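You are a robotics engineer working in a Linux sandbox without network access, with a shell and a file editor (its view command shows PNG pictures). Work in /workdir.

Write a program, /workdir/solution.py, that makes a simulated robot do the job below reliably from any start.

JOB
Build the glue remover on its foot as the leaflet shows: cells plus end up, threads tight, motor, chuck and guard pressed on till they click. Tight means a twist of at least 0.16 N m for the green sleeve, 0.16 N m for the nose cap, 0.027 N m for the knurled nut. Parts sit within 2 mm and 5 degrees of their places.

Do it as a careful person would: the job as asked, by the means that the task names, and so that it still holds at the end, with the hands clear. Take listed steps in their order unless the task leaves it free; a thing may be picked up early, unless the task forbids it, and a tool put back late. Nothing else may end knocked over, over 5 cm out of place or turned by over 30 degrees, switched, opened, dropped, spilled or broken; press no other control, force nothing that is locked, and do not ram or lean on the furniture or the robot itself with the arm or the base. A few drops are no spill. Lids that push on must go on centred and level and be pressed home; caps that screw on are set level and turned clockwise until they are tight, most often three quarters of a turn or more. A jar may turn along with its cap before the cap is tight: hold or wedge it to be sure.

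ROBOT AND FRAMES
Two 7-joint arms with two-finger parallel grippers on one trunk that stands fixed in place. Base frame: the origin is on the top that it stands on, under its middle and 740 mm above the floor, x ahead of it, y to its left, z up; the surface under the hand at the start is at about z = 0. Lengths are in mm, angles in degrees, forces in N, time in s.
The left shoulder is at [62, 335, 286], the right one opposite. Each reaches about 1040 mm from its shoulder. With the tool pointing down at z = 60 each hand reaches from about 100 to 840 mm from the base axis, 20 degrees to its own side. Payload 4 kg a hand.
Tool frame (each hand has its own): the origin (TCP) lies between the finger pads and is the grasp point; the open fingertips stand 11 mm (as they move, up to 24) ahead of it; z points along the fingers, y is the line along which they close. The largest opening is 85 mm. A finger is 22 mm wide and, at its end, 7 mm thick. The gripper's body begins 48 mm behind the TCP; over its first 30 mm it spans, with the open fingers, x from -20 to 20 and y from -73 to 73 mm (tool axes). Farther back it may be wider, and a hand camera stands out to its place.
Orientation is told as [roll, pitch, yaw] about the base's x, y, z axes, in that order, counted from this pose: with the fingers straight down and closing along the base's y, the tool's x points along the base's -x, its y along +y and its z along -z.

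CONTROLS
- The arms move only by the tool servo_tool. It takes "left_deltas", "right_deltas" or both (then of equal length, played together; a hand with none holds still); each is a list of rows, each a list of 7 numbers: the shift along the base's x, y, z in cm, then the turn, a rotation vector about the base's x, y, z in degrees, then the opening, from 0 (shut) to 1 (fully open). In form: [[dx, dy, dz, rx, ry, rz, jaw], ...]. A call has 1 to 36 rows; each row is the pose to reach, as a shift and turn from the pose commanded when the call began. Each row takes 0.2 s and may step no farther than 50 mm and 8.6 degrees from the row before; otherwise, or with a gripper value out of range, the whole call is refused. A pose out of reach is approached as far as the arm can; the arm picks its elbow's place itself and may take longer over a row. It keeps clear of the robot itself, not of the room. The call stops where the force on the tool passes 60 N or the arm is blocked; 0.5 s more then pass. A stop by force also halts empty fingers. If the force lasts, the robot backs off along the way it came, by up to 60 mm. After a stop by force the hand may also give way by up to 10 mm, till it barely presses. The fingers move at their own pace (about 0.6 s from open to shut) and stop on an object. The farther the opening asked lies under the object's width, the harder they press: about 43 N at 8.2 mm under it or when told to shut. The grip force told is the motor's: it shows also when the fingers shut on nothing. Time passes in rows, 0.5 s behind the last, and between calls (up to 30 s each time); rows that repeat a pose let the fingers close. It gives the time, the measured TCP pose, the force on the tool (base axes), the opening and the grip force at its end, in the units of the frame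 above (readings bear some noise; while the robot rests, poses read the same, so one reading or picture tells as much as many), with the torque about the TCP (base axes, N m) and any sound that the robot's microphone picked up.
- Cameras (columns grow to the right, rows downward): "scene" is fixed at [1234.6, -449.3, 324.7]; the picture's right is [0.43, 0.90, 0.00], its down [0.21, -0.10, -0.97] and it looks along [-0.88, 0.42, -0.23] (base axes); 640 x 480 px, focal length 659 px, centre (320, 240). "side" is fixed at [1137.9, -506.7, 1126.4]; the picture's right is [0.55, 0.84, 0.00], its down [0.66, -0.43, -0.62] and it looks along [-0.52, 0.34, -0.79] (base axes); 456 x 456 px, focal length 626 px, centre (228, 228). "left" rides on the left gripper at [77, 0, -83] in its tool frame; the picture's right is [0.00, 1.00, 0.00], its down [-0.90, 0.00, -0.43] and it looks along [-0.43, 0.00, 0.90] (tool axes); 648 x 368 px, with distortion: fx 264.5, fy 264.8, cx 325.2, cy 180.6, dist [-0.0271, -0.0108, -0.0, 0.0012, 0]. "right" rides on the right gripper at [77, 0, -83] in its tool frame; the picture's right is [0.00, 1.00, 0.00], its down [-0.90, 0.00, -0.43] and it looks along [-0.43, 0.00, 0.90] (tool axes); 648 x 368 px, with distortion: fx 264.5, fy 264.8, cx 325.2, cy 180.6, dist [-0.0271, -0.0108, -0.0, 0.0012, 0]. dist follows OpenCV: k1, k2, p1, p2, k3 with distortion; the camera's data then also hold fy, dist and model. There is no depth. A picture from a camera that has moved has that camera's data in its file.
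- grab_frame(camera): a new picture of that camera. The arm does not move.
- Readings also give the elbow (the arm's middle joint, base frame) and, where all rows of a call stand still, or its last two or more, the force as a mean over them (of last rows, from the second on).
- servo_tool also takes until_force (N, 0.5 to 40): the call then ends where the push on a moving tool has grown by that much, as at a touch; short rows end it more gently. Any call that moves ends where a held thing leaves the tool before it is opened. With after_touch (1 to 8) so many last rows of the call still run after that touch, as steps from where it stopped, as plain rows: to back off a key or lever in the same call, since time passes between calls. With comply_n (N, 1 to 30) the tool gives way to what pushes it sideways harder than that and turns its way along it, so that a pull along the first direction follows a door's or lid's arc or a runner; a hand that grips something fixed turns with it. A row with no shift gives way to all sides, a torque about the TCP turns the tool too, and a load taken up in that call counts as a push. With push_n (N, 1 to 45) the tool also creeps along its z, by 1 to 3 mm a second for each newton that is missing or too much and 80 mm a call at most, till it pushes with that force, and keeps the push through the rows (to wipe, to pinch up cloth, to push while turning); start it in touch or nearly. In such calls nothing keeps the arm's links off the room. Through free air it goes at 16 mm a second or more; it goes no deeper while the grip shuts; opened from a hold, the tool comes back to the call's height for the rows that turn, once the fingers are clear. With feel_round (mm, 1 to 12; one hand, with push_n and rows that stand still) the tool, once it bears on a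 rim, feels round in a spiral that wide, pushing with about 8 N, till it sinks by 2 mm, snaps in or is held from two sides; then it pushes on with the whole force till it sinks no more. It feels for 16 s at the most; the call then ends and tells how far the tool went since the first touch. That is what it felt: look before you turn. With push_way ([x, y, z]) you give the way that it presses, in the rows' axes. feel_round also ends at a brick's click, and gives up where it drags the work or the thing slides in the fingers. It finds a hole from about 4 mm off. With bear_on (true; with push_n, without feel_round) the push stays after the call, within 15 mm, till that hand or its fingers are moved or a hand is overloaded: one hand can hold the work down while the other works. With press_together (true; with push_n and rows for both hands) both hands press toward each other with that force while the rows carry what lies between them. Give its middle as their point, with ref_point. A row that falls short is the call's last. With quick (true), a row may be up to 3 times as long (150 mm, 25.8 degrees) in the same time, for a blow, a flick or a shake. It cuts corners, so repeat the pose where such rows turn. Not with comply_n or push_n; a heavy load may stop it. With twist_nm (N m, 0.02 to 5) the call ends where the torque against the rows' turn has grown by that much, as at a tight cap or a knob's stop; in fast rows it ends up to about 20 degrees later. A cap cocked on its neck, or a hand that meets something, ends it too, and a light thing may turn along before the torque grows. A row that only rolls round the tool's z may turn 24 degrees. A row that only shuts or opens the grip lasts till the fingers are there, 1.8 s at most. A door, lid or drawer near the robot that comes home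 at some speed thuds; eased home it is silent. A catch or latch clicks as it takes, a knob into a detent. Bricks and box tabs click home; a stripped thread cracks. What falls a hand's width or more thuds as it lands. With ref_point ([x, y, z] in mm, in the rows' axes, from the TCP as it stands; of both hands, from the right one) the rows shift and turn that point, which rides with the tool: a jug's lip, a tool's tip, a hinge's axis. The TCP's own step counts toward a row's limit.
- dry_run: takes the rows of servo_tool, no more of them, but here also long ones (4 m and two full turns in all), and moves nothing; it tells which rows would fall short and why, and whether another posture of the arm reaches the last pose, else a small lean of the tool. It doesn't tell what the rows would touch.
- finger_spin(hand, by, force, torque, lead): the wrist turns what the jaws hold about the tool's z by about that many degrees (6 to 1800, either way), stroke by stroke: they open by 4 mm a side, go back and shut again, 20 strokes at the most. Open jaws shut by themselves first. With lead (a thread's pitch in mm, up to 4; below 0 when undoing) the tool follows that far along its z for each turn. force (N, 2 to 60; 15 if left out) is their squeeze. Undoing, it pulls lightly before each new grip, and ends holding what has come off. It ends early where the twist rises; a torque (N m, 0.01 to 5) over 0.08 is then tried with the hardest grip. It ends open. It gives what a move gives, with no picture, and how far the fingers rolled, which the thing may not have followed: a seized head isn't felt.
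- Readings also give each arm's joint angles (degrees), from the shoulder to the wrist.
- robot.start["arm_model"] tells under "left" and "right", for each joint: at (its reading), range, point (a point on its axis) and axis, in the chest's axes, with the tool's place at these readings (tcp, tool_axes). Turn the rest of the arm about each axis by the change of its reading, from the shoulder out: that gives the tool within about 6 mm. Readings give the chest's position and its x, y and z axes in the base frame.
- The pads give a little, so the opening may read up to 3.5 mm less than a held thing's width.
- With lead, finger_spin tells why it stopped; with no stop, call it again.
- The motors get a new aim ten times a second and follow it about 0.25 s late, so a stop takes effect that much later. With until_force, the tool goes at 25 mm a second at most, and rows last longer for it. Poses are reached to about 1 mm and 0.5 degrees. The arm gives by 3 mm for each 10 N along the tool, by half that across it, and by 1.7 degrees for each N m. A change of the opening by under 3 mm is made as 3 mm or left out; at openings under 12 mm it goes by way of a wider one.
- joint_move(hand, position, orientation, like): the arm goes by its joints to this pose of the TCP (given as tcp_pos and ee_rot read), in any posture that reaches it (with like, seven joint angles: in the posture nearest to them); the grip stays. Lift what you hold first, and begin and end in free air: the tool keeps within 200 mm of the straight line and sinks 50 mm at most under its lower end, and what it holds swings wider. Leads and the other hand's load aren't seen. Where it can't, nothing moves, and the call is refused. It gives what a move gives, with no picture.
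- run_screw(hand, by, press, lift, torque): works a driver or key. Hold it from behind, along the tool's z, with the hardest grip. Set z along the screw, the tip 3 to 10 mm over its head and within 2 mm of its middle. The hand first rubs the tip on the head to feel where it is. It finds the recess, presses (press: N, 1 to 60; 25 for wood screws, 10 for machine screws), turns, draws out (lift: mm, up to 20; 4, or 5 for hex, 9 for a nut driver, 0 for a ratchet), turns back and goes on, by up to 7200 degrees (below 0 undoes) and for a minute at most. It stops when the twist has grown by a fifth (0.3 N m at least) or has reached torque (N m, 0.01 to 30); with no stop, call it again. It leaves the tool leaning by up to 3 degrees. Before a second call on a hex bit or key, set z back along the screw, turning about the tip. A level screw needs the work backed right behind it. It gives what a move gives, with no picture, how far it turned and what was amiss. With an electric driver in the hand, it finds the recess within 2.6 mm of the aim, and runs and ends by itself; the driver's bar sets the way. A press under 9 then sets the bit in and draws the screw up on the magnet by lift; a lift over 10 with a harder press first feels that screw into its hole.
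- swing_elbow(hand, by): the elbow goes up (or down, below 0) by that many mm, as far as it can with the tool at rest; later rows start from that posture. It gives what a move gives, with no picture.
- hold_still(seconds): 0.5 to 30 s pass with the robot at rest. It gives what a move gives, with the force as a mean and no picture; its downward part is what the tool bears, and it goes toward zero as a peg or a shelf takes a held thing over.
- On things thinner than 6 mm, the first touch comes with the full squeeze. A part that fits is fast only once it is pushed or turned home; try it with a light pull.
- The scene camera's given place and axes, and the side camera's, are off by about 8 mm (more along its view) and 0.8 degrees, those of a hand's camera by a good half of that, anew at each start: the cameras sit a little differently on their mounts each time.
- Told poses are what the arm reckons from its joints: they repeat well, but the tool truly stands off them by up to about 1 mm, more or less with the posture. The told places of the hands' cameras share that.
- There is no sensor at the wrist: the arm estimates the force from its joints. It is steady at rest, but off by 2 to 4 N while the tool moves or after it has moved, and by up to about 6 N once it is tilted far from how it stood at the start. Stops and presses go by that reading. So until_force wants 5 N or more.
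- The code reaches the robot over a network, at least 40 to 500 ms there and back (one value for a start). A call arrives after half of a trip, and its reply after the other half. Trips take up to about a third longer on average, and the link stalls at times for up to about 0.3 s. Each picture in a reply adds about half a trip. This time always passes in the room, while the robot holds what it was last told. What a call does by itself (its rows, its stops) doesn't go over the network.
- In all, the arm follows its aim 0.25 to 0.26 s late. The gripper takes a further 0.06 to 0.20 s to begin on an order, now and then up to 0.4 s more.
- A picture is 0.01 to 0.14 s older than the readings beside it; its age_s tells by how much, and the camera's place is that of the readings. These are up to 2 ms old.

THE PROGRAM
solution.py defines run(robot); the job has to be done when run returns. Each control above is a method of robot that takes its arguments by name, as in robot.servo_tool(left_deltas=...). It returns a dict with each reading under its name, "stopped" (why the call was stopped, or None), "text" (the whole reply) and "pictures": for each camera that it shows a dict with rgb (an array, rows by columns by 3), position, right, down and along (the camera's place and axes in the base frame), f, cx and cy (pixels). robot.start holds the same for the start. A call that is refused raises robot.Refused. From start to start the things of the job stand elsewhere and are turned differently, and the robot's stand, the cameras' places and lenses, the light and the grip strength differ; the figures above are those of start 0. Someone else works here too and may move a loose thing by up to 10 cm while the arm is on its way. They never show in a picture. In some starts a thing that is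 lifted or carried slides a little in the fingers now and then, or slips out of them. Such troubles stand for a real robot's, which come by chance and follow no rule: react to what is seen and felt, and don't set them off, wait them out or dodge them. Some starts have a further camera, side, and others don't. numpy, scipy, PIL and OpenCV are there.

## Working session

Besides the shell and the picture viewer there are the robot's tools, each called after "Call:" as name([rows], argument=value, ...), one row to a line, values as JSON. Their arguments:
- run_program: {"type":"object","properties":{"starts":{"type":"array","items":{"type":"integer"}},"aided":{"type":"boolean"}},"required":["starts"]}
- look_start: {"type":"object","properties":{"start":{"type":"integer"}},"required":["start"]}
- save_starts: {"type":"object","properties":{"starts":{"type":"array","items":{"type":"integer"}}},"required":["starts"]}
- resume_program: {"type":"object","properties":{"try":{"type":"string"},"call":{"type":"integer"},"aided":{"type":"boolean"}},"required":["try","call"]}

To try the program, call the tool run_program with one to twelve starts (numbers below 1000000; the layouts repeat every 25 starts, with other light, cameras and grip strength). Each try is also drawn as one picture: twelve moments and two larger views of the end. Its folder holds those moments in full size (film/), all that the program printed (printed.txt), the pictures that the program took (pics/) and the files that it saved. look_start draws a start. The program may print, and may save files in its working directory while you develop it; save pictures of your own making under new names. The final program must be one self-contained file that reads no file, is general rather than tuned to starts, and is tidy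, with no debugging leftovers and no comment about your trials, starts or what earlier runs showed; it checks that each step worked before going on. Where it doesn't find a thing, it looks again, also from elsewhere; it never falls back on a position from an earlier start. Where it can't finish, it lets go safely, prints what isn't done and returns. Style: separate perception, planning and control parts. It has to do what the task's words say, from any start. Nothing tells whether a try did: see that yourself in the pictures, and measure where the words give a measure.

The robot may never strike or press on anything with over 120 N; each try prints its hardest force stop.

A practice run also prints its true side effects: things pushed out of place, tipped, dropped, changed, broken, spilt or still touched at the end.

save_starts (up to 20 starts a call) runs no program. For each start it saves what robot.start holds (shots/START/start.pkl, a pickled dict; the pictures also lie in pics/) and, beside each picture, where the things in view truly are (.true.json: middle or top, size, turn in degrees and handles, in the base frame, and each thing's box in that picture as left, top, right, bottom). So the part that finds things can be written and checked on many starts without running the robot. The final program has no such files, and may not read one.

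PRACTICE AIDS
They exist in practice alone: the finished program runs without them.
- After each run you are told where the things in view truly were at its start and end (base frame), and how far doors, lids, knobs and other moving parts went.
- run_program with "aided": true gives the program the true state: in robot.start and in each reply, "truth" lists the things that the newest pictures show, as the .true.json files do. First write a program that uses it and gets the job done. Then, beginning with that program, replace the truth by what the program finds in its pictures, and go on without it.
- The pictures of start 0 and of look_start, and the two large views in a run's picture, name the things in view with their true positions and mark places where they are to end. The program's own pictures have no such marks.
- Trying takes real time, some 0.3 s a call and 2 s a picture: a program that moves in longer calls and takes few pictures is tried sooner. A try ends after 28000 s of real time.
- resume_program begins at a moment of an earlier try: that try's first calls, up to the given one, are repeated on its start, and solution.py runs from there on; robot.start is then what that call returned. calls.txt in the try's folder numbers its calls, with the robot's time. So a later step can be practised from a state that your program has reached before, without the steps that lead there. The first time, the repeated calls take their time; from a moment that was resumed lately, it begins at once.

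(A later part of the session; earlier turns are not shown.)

```bash
cd /workdir; cat src/20_shapes.py src/30_vision.py
```

```text
# ======================================================================================
# Shapes of the things
# ======================================================================================

class Lathe:
    """A turned solid. Each row (r, z, colour) of the profile begins a face; the rows run
    from the bottom round the outside to the top."""

    GRAIN = 0.1

    def __init__(self, profile, at=(0.0, 0.0)):
        self.rz = np.array([row[:2] for row in profile], float)
        self.colours = [row[2] for row in profile]
        self.at = np.array([*at, 0.0])
        along = np.roll(self.rz, -1, 0) - self.rz
        self.normals = unit(np.stack([along[:, 1], -along[:, 0]], 1))
        self.low = self.rz[:, 1].min() - 1
        width, height = int((self.rz[:, 0].max() + 1) / self.GRAIN), int((np.ptp(self.rz[:, 1]) + 2) / self.GRAIN)
        section = np.zeros((height, width), np.uint8)
        cv2.fillPoly(section, [np.round((self.rz - [0, self.low]) / self.GRAIN).astype(np.int32)], 1)
        self.section = cv2.erode(section, np.ones((5, 5), np.uint8)).astype(bool)

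    def contains(self, points):
        points = points - self.at
        col = (np.hypot(points[..., 0], points[..., 1]) / self.GRAIN + 0.5).astype(int)
        row = ((points[..., 2] - self.low) / self.GRAIN + 0.5).astype(int)
        return self.section[row.clip(0, self.section.shape[0] - 1), col.clip(0, self.section.shape[1] - 1)]

    def _ring(self, r, z, spacing):
        count = int(np.clip(2 * np.pi * r / spacing, 12, 120)) // 2 * 2
        angle = (np.arange(count) + 0.5) * 2 * np.pi / count
        out = np.stack([np.cos(angle), np.sin(angle), 0 * angle], 1)
        return self.at + r * out + z * Z, out, 2 * np.pi * r / count

    def edges(self, eye, spacing):
        """Rims and side lines that face the eye, as (points, tangents, weights)."""
        found = []
        for i, (r, z) in enumerate(self.rz):
            if r > 0:
                points, out, length = self._ring(r, z, spacing)
                sight = unit(eye - points)
                before, after = (((n[0] * out + n[1] * Z) * sight).sum(1) for n in self.normals[[i - 1, i]])
                fold = np.linalg.det(self.normals[[i - 1, i]])
                inner = 1.0 if self.colours[i - 1] != self.colours[i] else 0.3 * abs(fold)
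                weight = np.where((before > 0) & (after > 0), inner, ((before > 0) != (after > 0)) * (fold > 0))
                found.append((points, np.cross(Z, out), weight * length))
            end = self.rz[(i + 1) % len(self.rz)]
            normal, e = self.normals[i], eye - self.at
            if normal[0] > 0.2 and r > 0 and np.hypot(*e[:2]) > 1e-6:
                cosine = (normal[0] * r + normal[1] * (z - e[2])) / (normal[0] * np.hypot(*e[:2]))
                if abs(cosine) < 1:
                    length = norm(end - self.rz[i])
                    count = max(1, round(length / spacing))
                    share = (np.arange(count)[:, None] + 0.5) / count
                    for side in (-1, 1):
                        out = turn(Z * (heading(e) + side * np.degrees(np.arccos(cosine))))[:, 0]
                        a, b = self.at + r * out + z * Z, self.at + end[0] * out + end[1] * Z
                        found.append((a + share * (b - a), np.tile(unit(b - a), (count, 1)),
                                      np.full(count, length / count)))
        return found

    def faces(self, spacing):
        """Samples of the surface, as (points, normals, areas, colour)."""
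        found = []
        for i, start in enumerate(self.rz):
            along = self.rz[(i + 1) % len(self.rz)] - start
            count = max(1, round(norm(along) / spacing))
            for share in (np.arange(count) + 0.5) / count:
                r, z = start + share * along
                if r > 0:
                    points, out, length = self._ring(r, z, spacing)
                    found.append((points, self.normals[i, 0] * out + self.normals[i, 1] * Z,
                                  np.full(len(points), length * norm(along) / count), self.colours[i]))
        return found


class Slab:
    """A box of one colour, with its middle at a pose."""

    def __init__(self, size, pose, colour):
        self.half, self.pose, self.colour = np.array(size, float) / 2, pose, colour

    def contains(self, points):
        return (np.abs(self.pose.local(points)) < self.half - 0.2).all(-1)

    def edges(self, eye, spacing):
        found, e = [], self.pose.local(eye)
        for k, (a, b) in itertools.product(range(3), itertools.product((-1, 1), repeat=2)):
            i, j = (k + 1) % 3, (k + 2) % 3
            facing = int(a * e[i] > self.half[i]) + int(b * e[j] > self.half[j])
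            if facing:
                count = int(np.clip(2 * self.half[k] / spacing, 1, 50))
                points = np.zeros((count, 3))
                points[:, i], points[:, j] = a * self.half[i], b * self.half[j]
                points[:, k] = ((np.arange(count) + 0.5) / count * 2 - 1) * self.half[k]
                found.append((self.pose(points), np.tile(self.pose.R[:, k], (count, 1)),
                              np.full(count, 2 * self.half[k] / count * (1.0 if facing == 1 else 0.6))))
        return found

    def rims(self):
        """Points close together on the edges round the top."""
        corners = np.array([[-1, -1, 1], [1, -1, 1], [1, 1, 1], [-1, 1, 1]]) * self.half
        return self.pose(np.vstack([np.linspace(a, b, int(norm(b - a) / 1.5) + 2)
                                    for a, b in zip(corners, np.roll(corners, 1, 0))]))

    def faces(self, spacing):
        found = []
        counts = np.clip(np.round(2 * self.half / spacing), 1, 24).astype(int)
        for k, side in itertools.product(range(3), (-1, 1)):
            ticks = [[side] if i == k else (np.arange(n) + 0.5) / n * 2 - 1 for i, n in enumerate(counts)]
            points = self.pose(np.array(list(itertools.product(*ticks))) * self.half)
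            area = 4 * self.half.prod() / self.half[k] / len(points)
            found.append((points, np.tile(side * self.pose.R[:, k], (len(points), 1)),
                          np.full(len(points), area), self.colour))
        return found


def disc(r, low, high, colour, at=(0.0, 0.0)):
    return Lathe([(0, low, colour), (r, low, colour), (r, high, colour), (0, high, colour)], at)


class Shape:
    """Solids, with circles drawn on their tops and undersides; these marks are (x, y, z, r, weight)."""

    def __init__(self, solids, marks=(), spacing=2.0, under_marks=()):
        self.solids, self.spacing = solids, spacing
        self.marks = [(*mark, 1) for mark in marks] + [(*mark, -1) for mark in under_marks]
        faces = [face for solid in solids for face in solid.faces(spacing * 1.3)]
        self.points, self.normals, self.areas = (np.concatenate([f[k] for f in faces]) for k in range(3))
        self.colours = np.concatenate([np.full(len(f[0]), COLOURS.index(f[3])) for f in faces])
        self.bounds = np.vstack([self.points] + [solid.rims() for solid in solids if isinstance(solid, Slab)])
        self.low, self.high = self.points.min(0), self.points.max(0)
        self.middle = (self.low + self.high) / 2
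        self.reach = float(norm(self.points - self.middle).max())
        self.march = np.linspace(0, 1, int(np.clip(2 * self.reach, 40, 100)))

    def contains(self, points):
        return np.any([solid.contains(points) for solid in self.solids], 0)

    def hides(self, points, eye):
        """Which points this shape hides from the eye."""
        sight = unit(eye - points)
        nearest = ((self.middle - points) * sight).sum(1)
        passing = np.flatnonzero(norm(points + nearest[:, None] * sight - self.middle) < self.reach)
        first = np.maximum(nearest[passing] - self.reach, 0.7)[:, None]
        steps = first + self.march * np.maximum(nearest[passing, None] + self.reach - first, 0)
        hidden = np.zeros(len(points), bool)
        hidden[passing] = self.contains(points[passing, None] + sight[passing, None] * steps[..., None]).any(1)
        return hidden

    def outline(self, eye):
        """Edges seen from the eye: points, tangents and weights, in the shape's frame."""
        found = [edge for solid in self.solids for edge in solid.edges(eye, self.spacing)]
        for x, y, z, r, weight, facing in self.marks:
            if (eye[2] - z) * facing > 0:
                count = int(np.clip(6 * r, 12, 40)) // 2 * 2
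                angle = np.arange(count) * 2 * np.pi / count
                out = np.stack([np.cos(angle), np.sin(angle), 0 * angle], 1)
                found.append(([x, y, z] + r * out, np.cross(Z, out), np.full(count, weight * 2 * np.pi * r / count)))
        points, tangents, weights = (np.concatenate([f[k] for f in found]) for k in range(3))
        keep = weights > 0.01
        keep[keep] = ~self.hides(points[keep], eye)
        return points[keep], tangents[keep], weights[keep]

    def skin(self, eye):
        """Surface samples seen from the eye: points, colours and weights."""
        facing = (self.normals * unit(eye - self.points)).sum(1)
        keep = facing > 0.35
        keep[keep] = ~self.hides(self.points[keep], eye)
        return self.points[keep], self.colours[keep], (self.areas * facing)[keep]


class Group:
    """Shapes at fixed poses, to be fitted as one."""

    def __init__(self, members):
        self.members, self.middle = members, members[-1][1](members[-1][0].middle)

    def outline(self, eye):
        found = []
        for member in self.members:
            shape, pose = member
            points, tangents, weights = shape.outline(pose.local(eye))
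            points = pose(points)
            for other in self.members:
                if other is not member:
                    weights = weights * ~other[0].hides(other[1].local(points), other[1].local(eye))
            found.append((points[weights > 0], tangents[weights > 0] @ pose.R.T, weights[weights > 0]))
        return (np.concatenate([f[k] for f in found]) for k in range(3))
# ======================================================================================
# Perception: pictures, and fitting shapes to them
# ======================================================================================

def fingertip(width):
    """How far the fingertips stand ahead of the TCP at this opening."""
    return 24.3 - 57.3 + np.sqrt(57.3 ** 2 - (width / 2 - 5) ** 2)


def finger_boxes(width):
    """Lower and upper corners of boxes round the hand's +y half, in the tool frame."""
    tip, inner = fingertip(width), width / 2
    return np.array([[[-11.8, inner - 0.6, tip - 40], [11.8, inner + 14.5, tip + 1]],
                     [[-20, inner - 5, tip - 62], [20, inner + 34, tip - 35]],
                     [[-24, -1, -110], [24, 76, -44]]])


def tints_of(rgb):
    """log(R/G), log(B/G) and the log of the brightness of each pixel."""
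    level = np.log(cv2.GaussianBlur(np.asarray(rgb, np.float32)[..., :3], (0, 0), 0.6) + 4)
    return np.dstack([level[..., 0] - level[..., 1], level[..., 2] - level[..., 1], level.mean(2)])


def mat_tint(rgb):
    """The mat's tint, which tells the camera's colour cast and gain: the bluest that is common in a picture."""
    pixels, peaks = tints_of(rgb)[::3, ::3].reshape(-1, 3), []
    for seed in itertools.product((-0.36, -0.21, -0.06), (0.05, 0.2, 0.35)):
        tint = np.array([*seed, 4.65], np.float32)
        for radius in (0.1, 0.08, 0.06, 0.05, 0.05, 0.05):
            near = (norm(pixels[:, :2] - tint[:2]) < radius) & (pixels[:, 2] > 3.5)
            if near.sum() > 100:
                tint = np.median(pixels[near], 0)
        peaks.append((min(near.mean(), 0.03), tint[1] - tint[0], tint))
    return max(peaks, key=lambda peak: peak[:2])[2]


class View:
    """A picture with its camera. For a hand camera, tool and width tell where the fingers are."""

    def __init__(self, picture, mount=None, tool=None, width=None, mat=None):
        axes = np.array([picture["right"], picture["down"], picture["along"]], float).T
        self.told = Pose(picture["position"], Rotation.from_matrix(axes).as_matrix())
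        self.camera = self.told if mount is None else self.told @ mount
        self.focal = np.array([picture["f"], picture.get("fy", picture["f"])], float)
        self.centre = np.array([picture["cx"], picture["cy"]], float)
        self.lens = np.array(picture.get("dist", np.zeros(5)), float)
        self.rgb = np.asarray(picture["rgb"])[..., :3].astype(np.float32)
        self.size = np.array(self.rgb.shape[1::-1])
        self.tool, self.width = tool, width
        self.mat = mat_tint(self.rgb) if mat is None else mat
        self._slopes, self._densities = {}, {}

    def _distort(self, xy):
        k1, k2, p1, p2, k3 = self.lens[:5]
        x, y = xy[..., 0], xy[..., 1]
        r2 = np.minimum(x * x + y * y, 3.0)
        gain = 1 + r2 * (k1 + r2 * (k2 + r2 * k3))
        return np.stack([x * gain + 2 * p1 * x * y + p2 * (r2 + 2 * x * x),
                         y * gain + p1 * (r2 + 2 * y * y) + 2 * p2 * x * y], -1)

    def project(self, points, camera=None):
        local = (camera or self.camera).local(points)
        return self._distort(local[..., :2] / np.maximum(local[..., 2:], 1.0)) * self.focal + self.centre

    def rays(self, pixels):
        seen = (np.asarray(pixels, float) - self.centre) / self.focal
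        xy = seen.copy()
        for _ in range(8):
            xy += seen - self._distort(xy)
        return unit(np.concatenate([xy, np.ones_like(xy[..., :1])], -1) @ self.camera.R.T)

    def at_height(self, pixels, z):
        rays = self.rays(pixels)
        return self.camera.p + rays * ((z - self.camera.p[2]) / np.minimum(rays[..., 2:], -1e-3))

    def jacobian(self, points):
        """Pixels per mm of shift, for each point: (n, 2, 3)."""
        here = self.project(points)
        return np.stack([self.project(points + 0.1 * e) - here for e in np.eye(3)], -1) / 0.1

    def scale(self, point):
        """Pixels per mm at a point."""
        return self.focal[0] / np.maximum(self.camera.local(point)[..., 2], 1.0)

    def sees(self, points, border=4):
        """Which points lie in the picture and aren't behind the hand."""
        pixels = self.project(points)
        seen = ((pixels > border) & (pixels < self.size - 1 - border)).all(-1) & (self.camera.local(points)[:, 2] > 20)
        if self.tool is not None:
            eye = self.tool.local(self.camera.p)
            for mirror in ([1, 1, 1], [1, -1, 1]):
                ray = (self.tool.local(points) - eye) * mirror
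                ray[np.abs(ray) < 1e-6] = 1e-6
                cuts = (finger_boxes(self.width)[:, :, None] - eye * mirror) / ray
                enter, leave = cuts.min(1).max(-1), cuts.max(1).min(-1)
                seen &= ~((enter < leave) & (enter < 1) & (leave > 0)).any(0)
        return seen

    def uncovered(self, things):
        """A mask of the pixels that show neither the hand nor these things."""
        grid = np.dstack(np.meshgrid(*(np.arange(1.5, n, 4) for n in self.size)))
        mask = self.sees(self.camera.p + 300 * self.rays(grid.reshape(-1, 2)), 0).reshape(grid.shape[:2])
        mask = cv2.resize(mask.astype(np.uint8), tuple(self.size), interpolation=cv2.INTER_NEAREST)
        for shape, pose in things:
            local = self.camera.local(pose(shape.points))
            ahead = local[:, 2] > 0.4 * norm(local)
            if ahead.sum() > 2:
                hull = cv2.convexHull(np.round(self.project(pose(shape.points[ahead]))).astype(np.int32))
                cv2.fillConvexPoly(mask, hull, 0)
                cv2.polylines(mask, [hull], True, 0, 3)
        return mask.astype(np.float32)

    def _density(self, colour):
        """How likely each pixel's tint is for a colour, and a level under which it hardly is."""
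        if colour not in self._densities:
            tints, rows = tints_of(self.rgb) - self.mat, np.array(TINTS[colour], np.float32)
            peaks = rows[:, 6] / rows[:, 3:6].prod(1)
            density = sum(peak * np.exp(-0.5 * (((tints - row[:3]) / row[3:6]) ** 2).sum(-1))
                          for peak, row in zip(peaks, rows))
            self._densities[colour] = density, 0.012 * (rows[:, 6] @ peaks)
        return self._densities[colour]

    def likeness(self, colour):
        """For each pixel, the odds (0 to 1) that it shows this colour and not the ground."""
        density, floor = self._density(colour)
        return density / (density + floor + sum(self._density(other)[0] for other in GROUND if other != colour))

    def bareness(self):
        """For each pixel, the odds that it shows the ground."""
        density = sum(self._density(colour)[0] for colour in GROUND)
        return density / (density + 3.0)

    def slopes(self, blur=0.0):
        """Edge strength (0 to 1) times the cosine and sine of twice the edge's normal angle."""
        if blur not in self._slopes:
            if blur:
                self._slopes[blur] = cv2.GaussianBlur(self.slopes(), (0, 0), blur)
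            else:
                level = cv2.GaussianBlur(np.log(self.rgb + 18), (0, 0), 0.7)
                grey = level.mean(2, keepdims=True)
                level = 2.0 * (level - grey) + 0.6 * grey
                gx, gy = (cv2.Scharr(level, -1, *d) / 32 for d in ((1, 0), (0, 1)))
                field = np.dstack([(gx * gx - gy * gy).sum(2), 2 * (gx * gy).sum(2)])
                size = np.sqrt(norm(field)) + 1e-6
                ridge = (size / cv2.dilate(size, np.ones((3, 3), np.uint8))) ** 2
                self._slopes[0.0] = field * (ridge / (size * size + 0.035 ** 2))[..., None]
        return self._slopes[blur]


def sample(image, pixels):
    """Bilinear look-up; pixels has the shape (n, m, 2)."""
    return cv2.remap(image, pixels.astype(np.float32), None, cv2.INTER_LINEAR, borderMode=cv2.BORDER_CONSTANT)


def unhidden(view, points, others):
    seen = view.sees(points)
    for shape, pose in others:
        seen &= ~shape.hides(pose.local(points), pose.local(view.camera.p))
    return seen


def outline_in(view, shape, pose, others=()):
    """The shape's visible edges: points, pixels, normals in the picture and weights."""
    points, tangents, weights = shape.outline(pose.local(view.camera.p))
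    points, tangents = pose(points), tangents @ pose.R.T
    seen = unhidden(view, points, others) & (points[:, 2] > -0.5)
    points, tangents, weights = points[seen], tangents[seen], weights[seen]
    pixels = view.project(points)
    along = (view.project(points + 0.1 * tangents) - pixels) / 0.1
    return points, pixels, unit(along) @ [[0, 1], [-1, 0]], weights * norm(along)


def edge_support(view, pixels, normals, blur=0.0):
    """How well edges in the picture agree with these normals; pixels has the shape (n, m, 2)."""
    double = np.stack([normals[:, 0] ** 2 - normals[:, 1] ** 2, 2 * normals[:, 0] * normals[:, 1]], -1)
    return (sample(view.slopes(blur), pixels) * double[:, None]).sum(-1)


def edge_score(views, shape, pose, others=()):
    got = total = 0.0
    for view in views:
        _, pixels, normals, weights = outline_in(view, shape, pose, others)
        if len(pixels):
            near = pixels[:, None] + np.array([-0.5, 0, 0.5])[:, None] * normals[:, None]
            got += weights @ edge_support(view, near, normals).max(1)
            total += weights.sum()
    return got / (total + 10.0)


def colour_score(views, shape, pose, others=()):
    got = total = 0.0
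    for view in views:
        points, colours, weights = shape.skin(pose.local(view.camera.p))
        points = pose(points)
        weights = weights * unhidden(view, points, others) * view.scale(points)
        for colour in set(colours[weights > 0]) - {COLOURS.index("any")}:
            own = colours == colour
            got += weights[own] @ sample(view.likeness(COLOURS[colour]), view.project(points[own])[None])[0]
            total += weights[own].sum()
    return got / (total + 1e-6)


def bare_share(views, points, others=()):
    """The share of these points at which the pictures show the ground."""
    got, total = 0.0, 1e-6
    for view in views:
        seen = unhidden(view, points, others)
        got += sample(view.bareness(), view.project(points)[None])[0] @ seen
        total += seen.sum()
    return got / total


def surround_score(views, shape, pose, others=()):
    """The share of bare ground just outside a thing's silhouette."""
    got, total = 4.0, 5.0
    others = [thing for thing in others if thing[0] not in (BLOCK, PEDESTAL)]
    for view in views:
        pixels = view.project(pose(shape.points))
        hull = cv2.convexHull(pixels.astype(np.float32))[:, 0]
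        edges = np.roll(hull, -1, 0) - hull
        lengths = np.r_[0, np.cumsum(norm(edges))]
        ticks = np.linspace(0, lengths[-1], 48, endpoint=False)
        k = np.searchsorted(lengths, ticks, "right") - 1
        ring = hull[k] + unit(edges[k]) * (ticks - lengths[k])[:, None] \
            + unit(edges[k]) @ [[0, -1], [1, 0]] * (2.5 + 1.5 * view.scale(pose.p))
        seen = unhidden(view, view.at_height(ring, 1.0), others)
        got += sample(view.bareness(), ring[None])[0] @ seen
        total += seen.sum()
    return got / total


def agreement(views, shape, pose, shifts, others, blur):
    """For each shift of a pose, how well edges and colours agree with the pictures."""
    score = np.zeros(len(shifts))
    for view in views:
        middle = pose(shape.middle)
        moves = (view.project(middle + shifts) - view.project(middle)).astype(np.float32)
        points, pixels, normals, weights = outline_in(view, shape, pose, others)
        if len(points):
            score += (0.5 + blur) * weights @ edge_support(view, pixels[:, None] + moves, normals, blur) / weights.sum()
        points, colours, weights = shape.skin(pose.local(view.camera.p))
        weights = weights * unhidden(view, pose(points), others)
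        for colour in set(colours[weights > 0]) - {COLOURS.index("any")}:
            own = np.flatnonzero(colours == colour)[::3]
            moved = view.project(pose(points[own]))[:, None] + moves
            score += weights[own] @ sample(view.likeness(COLOURS[colour]), moved) * 3 / weights.sum()
    return score


def seek(views, shape, pose, span, turns=(0,), others=(), axes=np.eye(3), steps=13):
    """Slide a pose along the first two axes, and turn it about the third, to where edges and colours agree."""
    ticks = np.linspace(-span, span, steps)
    shifts = np.array(list(itertools.product(ticks, ticks, [0]))) @ axes.T
    options = []
    for angle in turns:
        turned = pose.turned(turn(axes[:, 2] * angle), pose(shape.middle))
        score = agreement(views, shape, turned, shifts, others, 1.5) - 0.01 * norm(shifts) / span
        options.append((score.max(), turned.shifted(shifts[score.argmax()])))
    return max(options, key=lambda option: option[0])[1]


def seek_freely(views, shape, middle, span, others, count=10):
    """The likeliest poses of a thing at any slope whose middle is within span of this point."""
    shifts = np.array(list(itertools.product(np.linspace(-span, span, 9), repeat=3)))
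    options = []
    for slope in np.linspace(0, 180, 10):
        for yaw in np.linspace(0, 360, int(np.sin(np.radians(slope)) * 15) + 1, endpoint=False):
            R = turn(Z * yaw) @ turn(Y * slope)
            pose = Pose(middle - R @ shape.middle, R)
            score = agreement(views, shape, pose, shifts, others, 2.5) - 9 * (pose(shape.points)[:, 2].min() + shifts[:, 2] < -4)
            options.append((score.max(), pose.shifted(shifts[score.argmax()])))
    return [pose for _, pose in sorted(options, key=lambda option: -option[0])[:count]]


def nearest_edges(view, pixels, normals, reach):
    """For each pixel, the offset along its normal of the likeliest edge, and that edge's strength."""
    step = 0.5
    offsets = np.arange(-reach - 1, reach + 1.01, step)
    tangents = normals @ [[0, 1], [-1, 0]]
    line = pixels[:, None] + offsets[:, None] * normals[:, None]
    colour = sum(sample(view.rgb, line + side * tangents[:, None]) for side in (-0.7, 0, 0.7)) / 3
    slope = norm(colour[:, 2:] - colour[:, :-2]) / (np.sqrt(colour[:, 1:-1].mean((1, 2)))[:, None] + 4)
    slope = gaussian_filter1d(slope, 0.8, axis=1, mode="nearest")
    mid, low, high, offsets = slope[:, 1:-1], slope[:, :-2], slope[:, 2:], offsets[2:-2]
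    strength = mid * mid / (mid * mid + 0.7 ** 2) * ((mid >= low) & (mid > high))
    best = (strength * np.sqrt(mid) * np.exp(-(offsets / reach) ** 2)).argmax(1)
    rows = np.arange(len(best))
    mid, low, high = mid[rows, best], low[rows, best], high[rows, best]
    return offsets[best] + step * (0.5 * (high - low) / np.maximum(2 * mid - low - high, 1e-6)).clip(-1, 1), \
        strength[rows, best]


def refine(views, shape, pose, freedom, axes=np.eye(3), others=(), reaches=(4, 3, 2, 2, 1.5, 1.5)):
    """Fit a shape's pose to edges. freedom gives how far it may be expected to shift (3 values)
    and turn (3 values), along the given axes, about its middle. Its size may be a little off."""
    prior, firmness = pose, 1 / np.maximum(np.r_[freedom, 0.007], 1e-3) ** 2
    for reach in reaches:
        middle = pose(shape.middle)
        rows, misses, weights = [], [], []
        for view in views:
            points, pixels, normals, weight = outline_in(view, shape, pose, others)
            if len(points):
                offset, strength = nearest_edges(view, pixels, normals, reach)
                pull = np.einsum("ni,nij->nj", normals, view.jacobian(points))
                rows.append(np.c_[pull @ axes, np.radians(np.cross(points - middle, pull)) @ axes,
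                                  (pull * (points - middle)).sum(1)])
                misses.append(offset)
                weights.append(weight * strength / 8)
        if not rows:
            break
        rows, misses, weights = np.vstack(rows), np.concatenate(misses), np.concatenate(weights)
        drift = np.r_[(middle - prior(shape.middle)) @ axes, rotvec(pose.R @ prior.R.T) @ axes, 0]
        step = np.zeros(7)
        for width in reach * np.array([1.0, 0.6, 0.4, 0.3]):
            trust = weights / (1 + ((misses - rows @ step) / width) ** 2) ** 2 / 0.3 ** 2
            step = np.linalg.solve((rows.T * trust) @ rows + np.diag(firmness),
                                   (rows.T * trust) @ misses - firmness * drift)
        pose = pose.turned(turn(axes @ step[3:6]), middle).shifted(axes @ step[:3])
    return pose
```

```bash
cd /workdir; cat src/35_search.py src/40_scene.py
```

```text
# ======================================================================================
# Perception: searching the table for things
# ======================================================================================

GRAIN = 2.0


def plan_grid(frame, low, high):
    """A grid of points on the table, between two corners given in a frame."""
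    x, y = np.meshgrid(*(np.arange(a, b, GRAIN) for a, b in zip(low, high)))
    return frame(np.dstack([x, y, 0 * x]))


def plan_evidence(views, masks, colours, points):
    """How much the pictures show these colours at each point of a grid."""
    got, total = np.zeros(points.shape[:2], np.float32), 1e-2
    for view, mask in zip(views, masks):
        pixels, local = view.project(points), view.camera.local(points)
        weight = sample(mask, pixels) * (local[..., 2] > 0.5 * norm(local)) * (view.focal[0] / norm(local)) ** 2
        got += weight * sample(np.max([view.likeness(colour) for colour in colours], 0), pixels)
        total = total + weight
    return got / total


def footprint(points):
    """A filter that answers to a patch in the form of these points, with nothing round it."""
    half = int(norm(points[:, :2]).max() / GRAIN) + 6
    fine = np.zeros((8 * half + 4, 8 * half + 4), np.uint8)
    for x, y in np.round(points[:, :2] * 4 / GRAIN + 4 * half + 1.5).astype(int):
        fine[y, x] = 1
    gap = int(np.clip(half, 9, 31)) // 2 * 2 + 1
    fine = cv2.morphologyEx(fine, cv2.MORPH_CLOSE, np.ones((gap, gap), np.uint8))
    ring = cv2.dilate(fine, cv2.getStructuringElement(cv2.MORPH_ELLIPSE, (33, 33))) - fine
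    return cv2.resize((fine / fine.sum() - 0.8 * ring / ring.sum()).astype(np.float32) * 16, None, fx=0.25, fy=0.25,
                      interpolation=cv2.INTER_AREA)


def patches(layers, grid, yaws, count):
    """The likeliest places and yaws of a thing. Each layer is a plan of evidence and the points that it should show."""
    answers = np.array([sum(cv2.filter2D(evidence, -1, footprint(points @ turn(Z * yaw).T),
                                         borderType=cv2.BORDER_REPLICATE) for evidence, points in layers) for yaw in yaws])
    best, found = answers.max(0), []
    for _ in range(count):
        row, col = np.unravel_index(best.argmax(), best.shape)
        if best[row, col] < 0.12:
            break
        found.append((grid[row, col], heading(grid[0, 1] - grid[0, 0]) + yaws[answers[:, row, col].argmax()]))
        cv2.circle(best, (int(col), int(row)), int(norm(layers[0][1][:, :2]).max() / GRAIN) + 3, 0, -1)
    return found


def best_views(views, shape, pose, others=(), count=3):
    """The views that show most of a thing, and largest."""
    points = pose(shape.points[::max(1, len(shape.points) // 40)])
    shown = np.array([unhidden(view, points, others).mean() for view in views])
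    worth = shown ** 2 * [view.scale(pose.p) for view in views]
    return [views[k] for k in np.argsort(-worth)[:count] if shown[k] > 0.4 and worth[k] > 0.4 * worth.max()]


def rating(views, shape, pose, others=()):
    """How well the pictures agree with a thing at this pose, from 0 to 1."""
    return max(edge_score(views, shape, pose, others), 0.0) * colour_score(views, shape, pose, others) ** 0.5


def settle(views, shape, pose, freedom, others=()):
    """Fit a guessed pose to the views that show it best. Gives its rating and the pose."""
    views = best_views(views, shape, pose, others)
    pose = refine(views, shape, pose, freedom, others=others, reaches=(5, 3.5, 2.5, 2, 1.5))
    return rating(views, shape, pose, others), pose


def search_foot(view, grid):
    """The foot's rating and pose, but for a half turn."""
    mask = view.uncovered([])
    layers = [(plan_evidence([view], [mask], ("metal", "black"), grid + Z * PLATE_TOP), FOOT.points),
              (plan_evidence([view], [mask], ("black",), grid + Z * 24), FOOT.points[FOOT.points[:, 2] > 20])]
    fits = [settle([view], FOOT, upright(p, yaw), [12, 12, 0, 0, 0, 5])
            for p, yaw in patches(layers, grid, np.arange(0, 180, 6), 4)]
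    return max(fits, key=lambda fit: fit[0], default=(0.0, None))


def fit_foot_freely(view, expected, others):
    """The foot's rating and pose in a close picture from a camera whose place is still unsure."""
    guesses = [expected] + [seek([view], FOOT, expected.shifted(view.camera.axis * depth), 16, (0,), others, view.camera.R, 17)
                            for depth in range(-16, 17, 8)]
    _, found = search_foot(view, plan_grid(expected, (-150, -150), (150, 150)))
    if found is not None:
        found = upright(found.p, expected.yaw + wrap(found.yaw - expected.yaw, 180))
        guesses += [found.shifted(unit(found.p - view.camera.p) * depth) for depth in range(-24, 25, 8)]
    return max((settle([view], FOOT, guess, [8, 8, 8, 1, 1, 3], others) for guess in guesses), key=lambda fit: fit[0])


def facing_mat(views, foot):
    """The foot's pose turned so that its y points across the wide part of the mat."""
    def mat_behind(frame):
        grid = plan_grid(frame, (-400, 125), (400, 200))
        return plan_evidence(views, [view.uncovered([]) for view in views], ("mat",), grid).mean()

    return max((foot, foot.turned(turn(Z * 180))), key=mat_behind)


def search_leaflet(views, foot):
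    """The leaflet's rating and pose, from the line where it meets the mat behind the foot."""
    grid = plan_grid(foot, (-480, 40), (480, 400))
    mat = plan_evidence(views, [view.uncovered([]) for view in views], ("mat",), grid)
    paper = plan_evidence(views, [view.uncovered([]) for view in views], ("white", "metal"), grid + Z * 10)
    along, across = np.meshgrid(np.arange(-130, 131) * GRAIN, np.arange(-80, 81) * GRAIN)
    best = []
    for yaw in range(-30, 31, 2):
        x, y, _ = np.moveaxis(np.dstack([along, across, 0 * along]) @ turn(Z * yaw), -1, 0)
        front, face = (np.abs(x) < 210) & (y < 0) & (y > -25), (np.abs(x) < 210) & (y > 4) & (y < 30)
        answer = sum(cv2.filter2D(plan, -1, (strip / strip.sum()).astype(np.float32), borderType=cv2.BORDER_CONSTANT)
                     for plan, strip in ((mat, front), (paper, face)))
        at = np.unravel_index(answer.argmax(), answer.shape)
        best.append((answer[at], upright(grid[at], foot.yaw + yaw) @ Pose(-Y * LEAFLET.low[1])))
    answer, pose = max(best, key=lambda found: found[0])
    return answer / 2, refine(views, LEAFLET, pose, [25, 8, 0, 0, 0, 2], foot.R, reaches=(14, 10, 7, 5))


def screw_pixels(view, foot, others):
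    """The dark sockets of the foot's screws in a picture, as (index, pixel)."""
    grey, found = np.log(view.rgb.mean(2) + 10), []
    for index, screw in enumerate(foot(SCREWS)):
        if unhidden(view, screw + 6 * np.array([X, Y, -X, -Y]), others).all():
            size, guess = view.scale(screw), view.project(screw)
            dip = cv2.GaussianBlur(grey, (0, 0), 1.7 * size) - cv2.GaussianBlur(grey, (0, 0), 0.9 * size)
            offsets = np.dstack(np.meshgrid(*[np.linspace(-2.5, 2.5, 101) * size] * 2))
            depth = cv2.remap(dip, (guess + offsets).astype(np.float32), None, cv2.INTER_CUBIC)
            if depth.max() > 0.04:
                weight = np.maximum(depth - 0.7 * depth.max(), 0)
                found.append((index, guess + (offsets * weight[..., None]).sum((0, 1)) / weight.sum()))
    return found


def solve_mount(sightings, foot):
    """How a hand's camera sits off its told place, and the foot's pose, from sightings of the screws
    as (view, index, pixel). Also gives the typical miss in pixels."""
    def unpack(x):
        return Pose(x[:3], turn(x[3:6])), upright(np.r_[foot.p[:2], MAT_TOP] + x[6:9], foot.yaw + x[9])

    def misses(x):
        mount, place = unpack(x)
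        return np.concatenate([view.project(place(SCREWS[index]), view.told @ mount) - pixel
                               for view, index, pixel in sightings])

    expected = np.array([6, 6, 6, 0.5, 0.5, 0.5, 30, 30, 0.15, 5])
    x = np.zeros(10)
    for width in (3.0, 0.6):
        x = least_squares(lambda x: np.r_[misses(x), 0.4 * x / expected], x, loss="soft_l1", f_scale=width).x
    return *unpack(x), float(np.median(np.abs(misses(x))))


def mark_contrast(views, shape, pose, others):
    """How much a round part's marks differ from what lies to both sides of them."""
    contrast, turns = 0.0, turns_about(Z, np.array([-17, -13, -3, 0, 3, 13, 17]))
    for view, (x, y, z, _, _, facing) in itertools.product(views, shape.marks):
        eye, points = pose.local(view.camera.p), turns @ [x, y, z]
        if (eye[2] - z) * facing > 0 and not shape.hides(points[3:4], eye)[0] and unhidden(view, pose(points[3:4]), others)[0]:
            level = np.log(sample(view.rgb, view.project(pose(points))[None])[0] + 10)
            mark = level[2:5].mean(0)
            contrast += np.sqrt(max((mark - level[:2].mean(0)) @ (mark - level[5:].mean(0)), 0))
    return contrast / len(views)


def turned_to_marks(views, shape, pose, others=(), turns=range(-90, 90, 6), trusted=0):
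    """Find the turn about its axis at which a round part's holes or pins fit the pictures. The given
    pose is kept unless one that is turned by more than the trusted angle fits clearly better."""
    def score(yaw):
        option = pose @ upright((0, 0, 0), yaw)
        return edge_score(views, shape, option, others) + 0.1 * mark_contrast(views, shape, option, others) \
            + 0.04 * (abs(yaw) < trusted)

    best = max(turns, key=score)
    if abs(best) < trusted:
        return pose
    return refine(views, shape, pose @ upright((0, 0, 0), best), [1, 1, 0, 0, 0, 3], pose.R, others, (1.5, 1.5, 1.5))


def fit_resting(views, part, pose, others=(), span=0.0, wobble=0.0):
    """Fit a part that rests on a top, where it may lean by wobble. Gives its rating and pose."""
    shape, lying = part.shape, abs(pose.axis[2]) < 0.97
    views = best_views(views, shape, pose, others)
    if span:
        pose = seek(views, shape, pose, span, (-18, -9, 0, 9, 18) if lying else (0,), others)
    score, pose = settle(views, shape, pose, [6, 6, 0, wobble, wobble, 10 * lying], others)
    if part.keyed and score > 0.1 and not lying:
        pose = turned_to_marks(views, shape, pose, others)
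    return loose_rating(views, shape, pose, others), pose


def fit_leaning(views, part, pose, others):
    """Fit a part at any slope and height. Gives its rating and pose."""
    views = best_views(views, part.shape, pose, others)
    pose = refine(views, part.plain, pose, [5, 5, 5, 12, 12, 0], pose.R, others, (7, 5, 4, 3))
    if part.keyed and edge_score(views, part.plain, pose, others) > 0.2:
        pose = turned_to_marks(views, part.shape, pose, others)
    pose = refine(views, part.shape, pose, [3, 3, 3, 8, 8, 3 * part.keyed], pose.R, others, (3, 2.5, 2, 1.5))
    return loose_rating(views, part.shape, pose, others), pose


def loose_rating(views, shape, pose, others):
    """The rating of a thing with bare ground round it. What looks like the rod must also end like it."""
    score = rating(views, shape, pose, others)
    if shape is ROD and lies(pose):
        score -= 0.8 * max(rating(views, shape, pose @ Pose(Z * shift), others) for shift in (-50, 50))
    return score * (0.3 + 0.7 * surround_score(views, shape, pose, others))


def plus_end_lead(views, pose, others=()):
    """From -1 to 1: how clearly a cell's bright plus end is the one that its axis points to."""
    angle = np.radians(np.arange(0, 360, 30))
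    rings = np.vstack([r * np.c_[np.cos(angle), np.sin(angle), 0 * angle] for r in (2.0, 4.0, 5.5)])
    got, total = 0.0, 0.3
    for view, (end, height) in itertools.product(views, ((1, 34.3), (-1, 0.0))):
        points = pose(rings + Z * height)
        weight = max(end * pose.axis @ unit(view.camera.p - points[0]) - 0.3, 0) * unhidden(view, points, others) / len(rings)
        brightness = sample(tints_of(view.rgb) - view.mat, view.project(points)[None])[0, :, 2]
        got += end * weight.sum() * np.clip((brightness.mean() + 0.75) / 0.3, -1, 1)
        total += weight.sum()
    return got / total


def level_axes(tool):
    """Upright axes whose y is nearest to the line along which the fingers close."""
    closing = unit(tool.R[:, 1] * [1, 1, 0])
    return np.array([np.cross(closing, Z), closing, Z]).T


def fit_gripped(view, part, pose, others):
    """The pose in the tool frame of a part that the fingers have just shut on where it rested."""
    closing = view.tool.R[:, 1]
    crosswise = abs(pose.axis @ closing) < 0.7
    if crosswise:
        pose = pose.turned(swing(pose.axis, pose.axis - closing * (pose.axis @ closing)), pose(part.shape.middle))
    pose = pose.shifted(-closing * view.tool.local(pose(Z * part.height / 2))[1])
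    freedom = [0.05 if part.slender else 1.0, 0.3, 0.3, 0.2, 0.3, 1.0 if part.keyed else 0.3]
    return view.tool.inv() @ refine([view], part.shape, pose, freedom, level_axes(view.tool), others, (4, 3, 2, 1.5, 1.5))


def fit_held(view, part, held):
    """The pose in the tool frame of a carried part, which may have slid or turned between the pads."""
    shape, axes, expected = part.shape, view.tool.R[:, [2, 0, 1]], view.tool @ held
    best, needed = expected, edge_score([view], shape, expected) + 0.1
    for start in (expected, seek([view], shape, expected, 9, range(-20, 21, 5), axes=axes, steps=19)):
        pose = refine([view], shape, start, [2, 2, 0.2, 0.2, 0.2, 4], axes)
        score = edge_score([view], shape, pose)
        if score > needed + 0.15 and not part.slender:
            best, needed = pose, score - 0.15
    if part.keyed:
        best = turned_to_marks([view], shape, best, (), range(-30, 31, 3), 8)
    return view.tool.inv() @ best
# ======================================================================================
# Perception: what is known of the table
# ======================================================================================

class Scene:
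    """Where the things are, as far as the pictures have shown. Parts are loose on the table, or built
    on the foot; a part that is neither is in the hand or has to be searched for."""

    FAINT, LIKELY, SURE, PLAIN = 0.08, 0.2, 0.33, 0.55

    def __init__(self, views, foot, shoulders):
        self.foot = facing_mat(views, foot)
        self.leaflet = max((search_leaflet([view], self.foot) for view in views), key=lambda fit: fit[0])[1]
        self.posts = [(POST, Pose([*p[:2], 0])) for p in [*shoulders, np.zeros(3)]]
        self.block, self.loose, self.built, self.last_seen, self.ruled_out = None, {}, {}, {}, []

    def pose_of(self, part):
        return self.built.get(part) or self.loose.get(part)

    def forget(self, part):
        if self.pose_of(part) is not None:
            self.last_seen[part] = self.pose_of(part).p
        self.built.pop(part, None)
        self.loose.pop(part, None)

    def things(self, but=None):
        """All that stands on the table, as (shape, pose)."""
        return [(FOOT, self.foot), (LEAFLET, self.leaflet), (LEAFLET_STAND, self.leaflet)] \
            + [(BLOCK, self.block), (PEDESTAL, self.block)] * (self.block is not None) \
            + [(part.shape, pose) for part, pose in {**self.loose, **self.built}.items() if part is not but]

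    def near(self, point, but=None):
        """The things that might hide something at this point."""
        return [(shape, pose) for shape, pose in self.things(but)
                if shape not in (LEAFLET, LEAFLET_STAND) and norm((pose(shape.middle) - point)[:2]) < shape.reach + 70]

    def walls(self):
        """The walls, as (normal, offset): the room is where normal @ point < offset."""
        behind, left = self.foot.R[:, 1], -self.foot.R[:, 0]
        return [(behind, behind @ self.foot.p + TABLE_HIGH[1]), (left, left @ self.foot.p - TABLE_LOW[0])]

    def ground(self, points):
        """These points, moved to the top of whatever is under them."""
        points = np.array(points, float)
        points[..., 2] = MAT_TOP
        for shape, pose, top in ((FOOT, self.foot, PLATE_TOP), (BLOCK, self.block, BLOCK_TOP)):
            if pose is not None:
                points[..., 2] += top * (np.abs(pose.local(points)[..., :2]) < shape.high[:2]).all(-1)
        return points

    def underfoot(self, part, pose):
        """The free height under a part, or a slender part's upper end, if it doesn't rest on the top below it."""
        gap = pose.p[2] - part.lift(slope_of(pose)) - self.ground(pose(part.shape.middle * (1 + part.slender)))[2]
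        return gap if gap > 3 else 0.0

    # ---- loose things

    def grid_round(self, point, reach):
        middle = self.foot.local(point)[:2].clip(TABLE_LOW + 40, TABLE_HIGH - 40)
        return plan_grid(self.foot, np.maximum(middle - reach, TABLE_LOW + 5), np.minimum(middle + reach, TABLE_HIGH - 15))

    def update(self, views, grid):
        """Forget the parts that these views show to be gone, and search a grid for the missing ones.
        Gives the ratings of the searches."""
        self.follow_block(views, grid)
        ratings = {}
        for part in sorted(PARTS, key=lambda part: -part.shape.areas.sum()):
            if part in self.loose and self._gone(views, part):
                self.forget(part)
            if self.pose_of(part) is None:
                ratings[part] = self.search(part, views, grid)
        return ratings

    def _gone(self, views, part):
        shape, pose = part.shape, self.loose[part]
        others = self.near(pose.p, part)
        views = [view for view in best_views(views, shape, pose, others) if view.scale(pose.p) * part.radius > 4]
        return bool(views) and colour_score(views, shape, pose, others) < 0.15 \
            and bare_share(views, pose(shape.points), others) > 0.5

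    def follow_block(self, views, grid):
        """Fit the parts block anew, and search for it if it is unknown or has moved."""
        before, fits = self.block, [(self.SURE, None)]
        if before is not None:
            if not best_views(views, BLOCK, before):
                return
            fits.append(settle(views, BLOCK, before, [1.5, 2, 0, 0, 0, 0.7]))
            grid = self.grid_round(before.p, 230)
        if fits[-1][0] < 0.68:
            masks = [view.uncovered(self.things()[:3] + self.posts) for view in views]
            evidence = plan_evidence(views, masks, ("block", "pine"), grid + Z * BLOCK_TOP)
            for (p, yaw), slide in itertools.product(patches([(evidence, BLOCK.points)], grid, np.arange(0, 180, 4), 2),
                                                     range(-36, 37, 9)):
                guess = upright(p * [1, 1, 0] + Z * MAT_TOP, yaw) @ Pose(X * slide)
                score, pose = settle(views, BLOCK, guess, [8, 8, 0, 0, 0, 4])
                fits.append((score - 0.05, pose))
        pose = max(fits, key=lambda fit: fit[0])[1]
        if pose is not None:
            self.move_block(pose if before is None else upright(pose.p, before.yaw + wrap(pose.yaw - before.yaw, 180)))

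    def move_block(self, pose):
        before, self.block = self.block, pose
        for part, place in self.loose.items():
            if self.on_stand(part, place, before) and before.gap(pose)[0] > 4:
                self.loose[part] = pose @ before.inv() @ place

    def search(self, part, views, grid, hint=None, least=LIKELY):
        """Take the likeliest place of a loose part in these views, if there is one. Gives its rating."""
        span = min(12, part.shape.reach / 2)
        stands = [self.block @ upright((0, 0, 0), yaw) @ Pose(part.stand) for yaw in (0, 180)] \
            if part.stand and self.block else []
        score, pose = self._best(part, [fit_resting(views, part, stand, self.near(stand.p, part), 4, 1.0)
                                        for stand in stands])
        if score > (self.FAINT if part.slender else self.LIKELY):
            score += self.SURE
            if part.flat and self.block.local(pose.p)[0] > 0:
                self.block = self.block.turned(turn(Z * 180))
        else:
            guesses = [hint] * (hint is not None) + list(self._guesses(part, views, grid))
            score, pose = self._best(part, [self._fit_loose(part, views, guess, span) for guess in guesses])
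        if score > least:
            self.loose[part] = pose
        return score

    def _guesses(self, part, views, grid):
        """Poses at which the pictures suggest a part."""
        masks = [view.uncovered([thing for thing in self.things(part) if thing[1] is not self.block] + self.posts)
                 for view in views]
        for slope in [UP, SIDE][:1 + (SIDE in part.rests)]:
            rest, yaws = part.resting(slope), np.arange(0, 360, 15) if slope else [0]
            evidence = plan_evidence(views, masks, part.colours, self.ground(grid) + Z * rest(Z * part.centre)[2])
            for p, yaw in patches([(evidence, rest(part.shape.points))], grid, yaws, 1 if slope and part.flat else 3):
                yield part.resting(slope, self.ground(p), yaw)
        if part.radius < 15 and norm(grid - self.foot.p).min() < 40:
            tower = self.tower()
            for x, y in itertools.product((-38, 0, 38), (-20, 20)):
                pose = part.resting(UP, self.foot([x, y, PLATE_TOP]))
                yield seek(best_views(views, part.shape, pose, tower), part.shape, pose, 19, (0,), tower, self.foot.R, 27)

    def _fit_loose(self, part, views, guess, span):
        others = self.near(guess.p, part)
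        score, pose = fit_resting(views, part, guess, others, span)
        grounded = self._grounded(part, pose)
        if norm(grounded(part.shape.middle) - pose(part.shape.middle)) > 2:
            return fit_resting(views, part, grounded, others, span)
        return score, pose

    def _grounded(self, part, pose):
        """The nearest pose at which a part rests on the top under it."""
        return part.resting(part.rest_of(pose), self.ground(pose(part.shape.middle)), heading(pose.axis))

    def _best(self, part, fits):
        """The best of these fits that is possible."""
        return max((fit for fit in fits if fit[0] > 0 and self._possible(part, fit[1])), key=lambda fit: fit[0],
                   default=(0.0, None))

    def _possible(self, part, pose):
        """Whether a pose is neither ruled out nor inside another thing. Hollow parts may sit round built ones."""
        centre = pose(part.shape.middle)
        core = centre + (pose(part.shape.points[::7]) - centre) * 0.4

        def within(shape, place):
            return (np.abs(place.local(core) - shape.middle) < 0.7 * (shape.high - shape.middle)).all(1).mean() > 0.5

        def cuts(shape, place):
            return shape.contains(place.local(pose(part.flesh))).mean() > (0.04 if shape is part.shape else 0.35)

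        return (norm((centre - self.foot.p)[:2]) > 23 or centre[2] > 33) \
            and not any(other is part and norm(centre - place) < 10 for other, place in self.ruled_out) \
            and not any(within(other.shape, place) for other, place in self.loose.items() if other is not part) \
            and not any(cuts(other.shape, place) for other, place in self.built.items() if other is not part)

    def rule_out(self, part, pose):
        self.ruled_out.append((part, pose(part.shape.middle)))
        self.forget(part)

    def identify(self, part, views, rough):
        """Tell from close views how a part rests or leans near a rough pose. Gives the rating, the pose
        and its lead over the best fit that points another way."""
        middle, others = rough(part.shape.middle), self.near(rough.p, part)

        def fits_from(guess):
            score, pose = fit_leaning(views, part, guess, others)
            grounded = self._grounded(part, pose)
            close = norm(grounded(part.shape.middle) - pose(part.shape.middle)) < 4 and grounded.axis @ pose.axis > 0.95
            return [(score - 0.06, pose)] * bool(part.leans(pose) or self.underfoot(part, pose)) \
                + [fit_resting(views, part, grounded, others) for _ in range(int(close))]

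        if self.on_stand(part, rough, self.block):
            fits = [fit_resting(views, part, rough, others, 4, 1.0)]
            if part.slender and fits[0][0] > self.FAINT:
                return fits[0][0] + self.SURE, fits[0][1], 1.0
        else:
            options = [self._grounded(part, rough)] + [part.resting(rest, self.ground(middle)) for rest in (UP, DOWN)
                                                       if rest in part.rests and rest != part.rest_of(rough)]
            fits = [fit_resting(views, part, option, others, 4) for option in options] + fits_from(rough)
        if self._best(part, fits)[0] < self.PLAIN:
            for guess in seek_freely(best_views(views, part.shape, rough, others), part.shape, middle + 4 * Z,
                                     20 if self.on_tower(part, rough) else min(6 + part.shape.reach / 2, 18), others):
                fits += fits_from(guess)
        if self._best(part, fits)[0] == 0:
            return 0.0, None, 0.0
        fits += fits_from(part.reversed(self._best(part, fits)[1]))
        score, pose = self._best(part, fits)
        if part.shape is CELL:
            lead = plus_end_lead(views, pose, others)
            return score, pose if lead > 0 else part.reversed(pose), abs(lead) / 4
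        if part.slender:
            ends = pose(np.outer([0, part.height], Z))
            freedom = 2 * ends[:, 2] - self.ground(ends)[:, 2]
            return score, pose if freedom[1] >= freedom[0] else part.reversed(pose), 1.0
        rivals = [other for other, place in fits if place.axis @ pose.axis < 0.5]
        return score, pose, score - max(rivals, default=0.0)

    @staticmethod
    def on_stand(part, pose, block):
        return bool(part.stand) and block is not None and slope_of(pose) < 5 \
            and norm(np.abs(block.local(pose.p)) - np.abs(part.stand)) < 9

    def sharpen_round(self, part, views):
        """Fit the close neighbours of a part anew."""
        centre = self.loose[part](part.shape.middle)
        for other, pose in list(self.loose.items()):
            if other is not part and not other.stand \
                    and norm(pose(other.shape.middle) - centre) < part.shape.reach + other.shape.reach + 30:
                score, pose = fit_resting(views, other, pose, self.near(pose.p, other), 4)
                if score > self.SURE:
                    self.loose[other] = pose

    # ---- the foot and what is built on it

    def rebase(self, foot):
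        """Take over another reckoning of the foot's place."""
        change = foot @ self.foot.inv()
        self.foot, self.built = foot, {part: change @ pose for part, pose in self.built.items()}

    def on_tower(self, part, pose):
        return norm((pose(part.shape.middle) - self.foot.p)[:2]) < 30 and self.underfoot(part, pose) > 0

    def tower(self, but=None):
        return [(FOOT, self.foot)] + [(part.shape, pose) for part, pose in self.built.items() if part is not but]

    def tower_top(self, but=None):
        return max(self.foot.local(pose(shape.points))[:, 2].max() for shape, pose in self.tower(but))

    def seat(self, part, height):
        """The pose of a part in line with its seat, with its bottom at this height over the foot's base."""
        host = self.built.get(NAMED.get(part.host))
        if host is None:
            return self.foot @ Pose([part.offset, 0, height])
        top = host(Z * NAMED[part.host].shape.high[2])
        return upright([*top[:2], self.foot.p[2] + height], host.yaw if part.keyed else self.foot.yaw)

    def misplacement(self, view, but=None, others=()):
        """How far the tower seems to stand off its known place in this view, which is the arm's error."""
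        return refine([view], Group(self.tower(but)), Pose(), [0.8, 0.8, 0.5, 0, 0, 0], others=others,
                      reaches=(3, 2, 1.5, 1.5)).p

    def measure(self, part, views, heights):
        """Fit a part on the tower, trying these heights of its bottom. Gives its rating and pose."""
        others, fits = self.tower(part), []
        for height in heights:
            pose = refine(views, part.shape, self.seat(part, height), [0.8, 0.8, 2, 3, 3, 3 * part.keyed], others=others)
            fits.append((rating(views, part.shape, pose, others), pose))
        return max(fits, key=lambda fit: fit[0])
```

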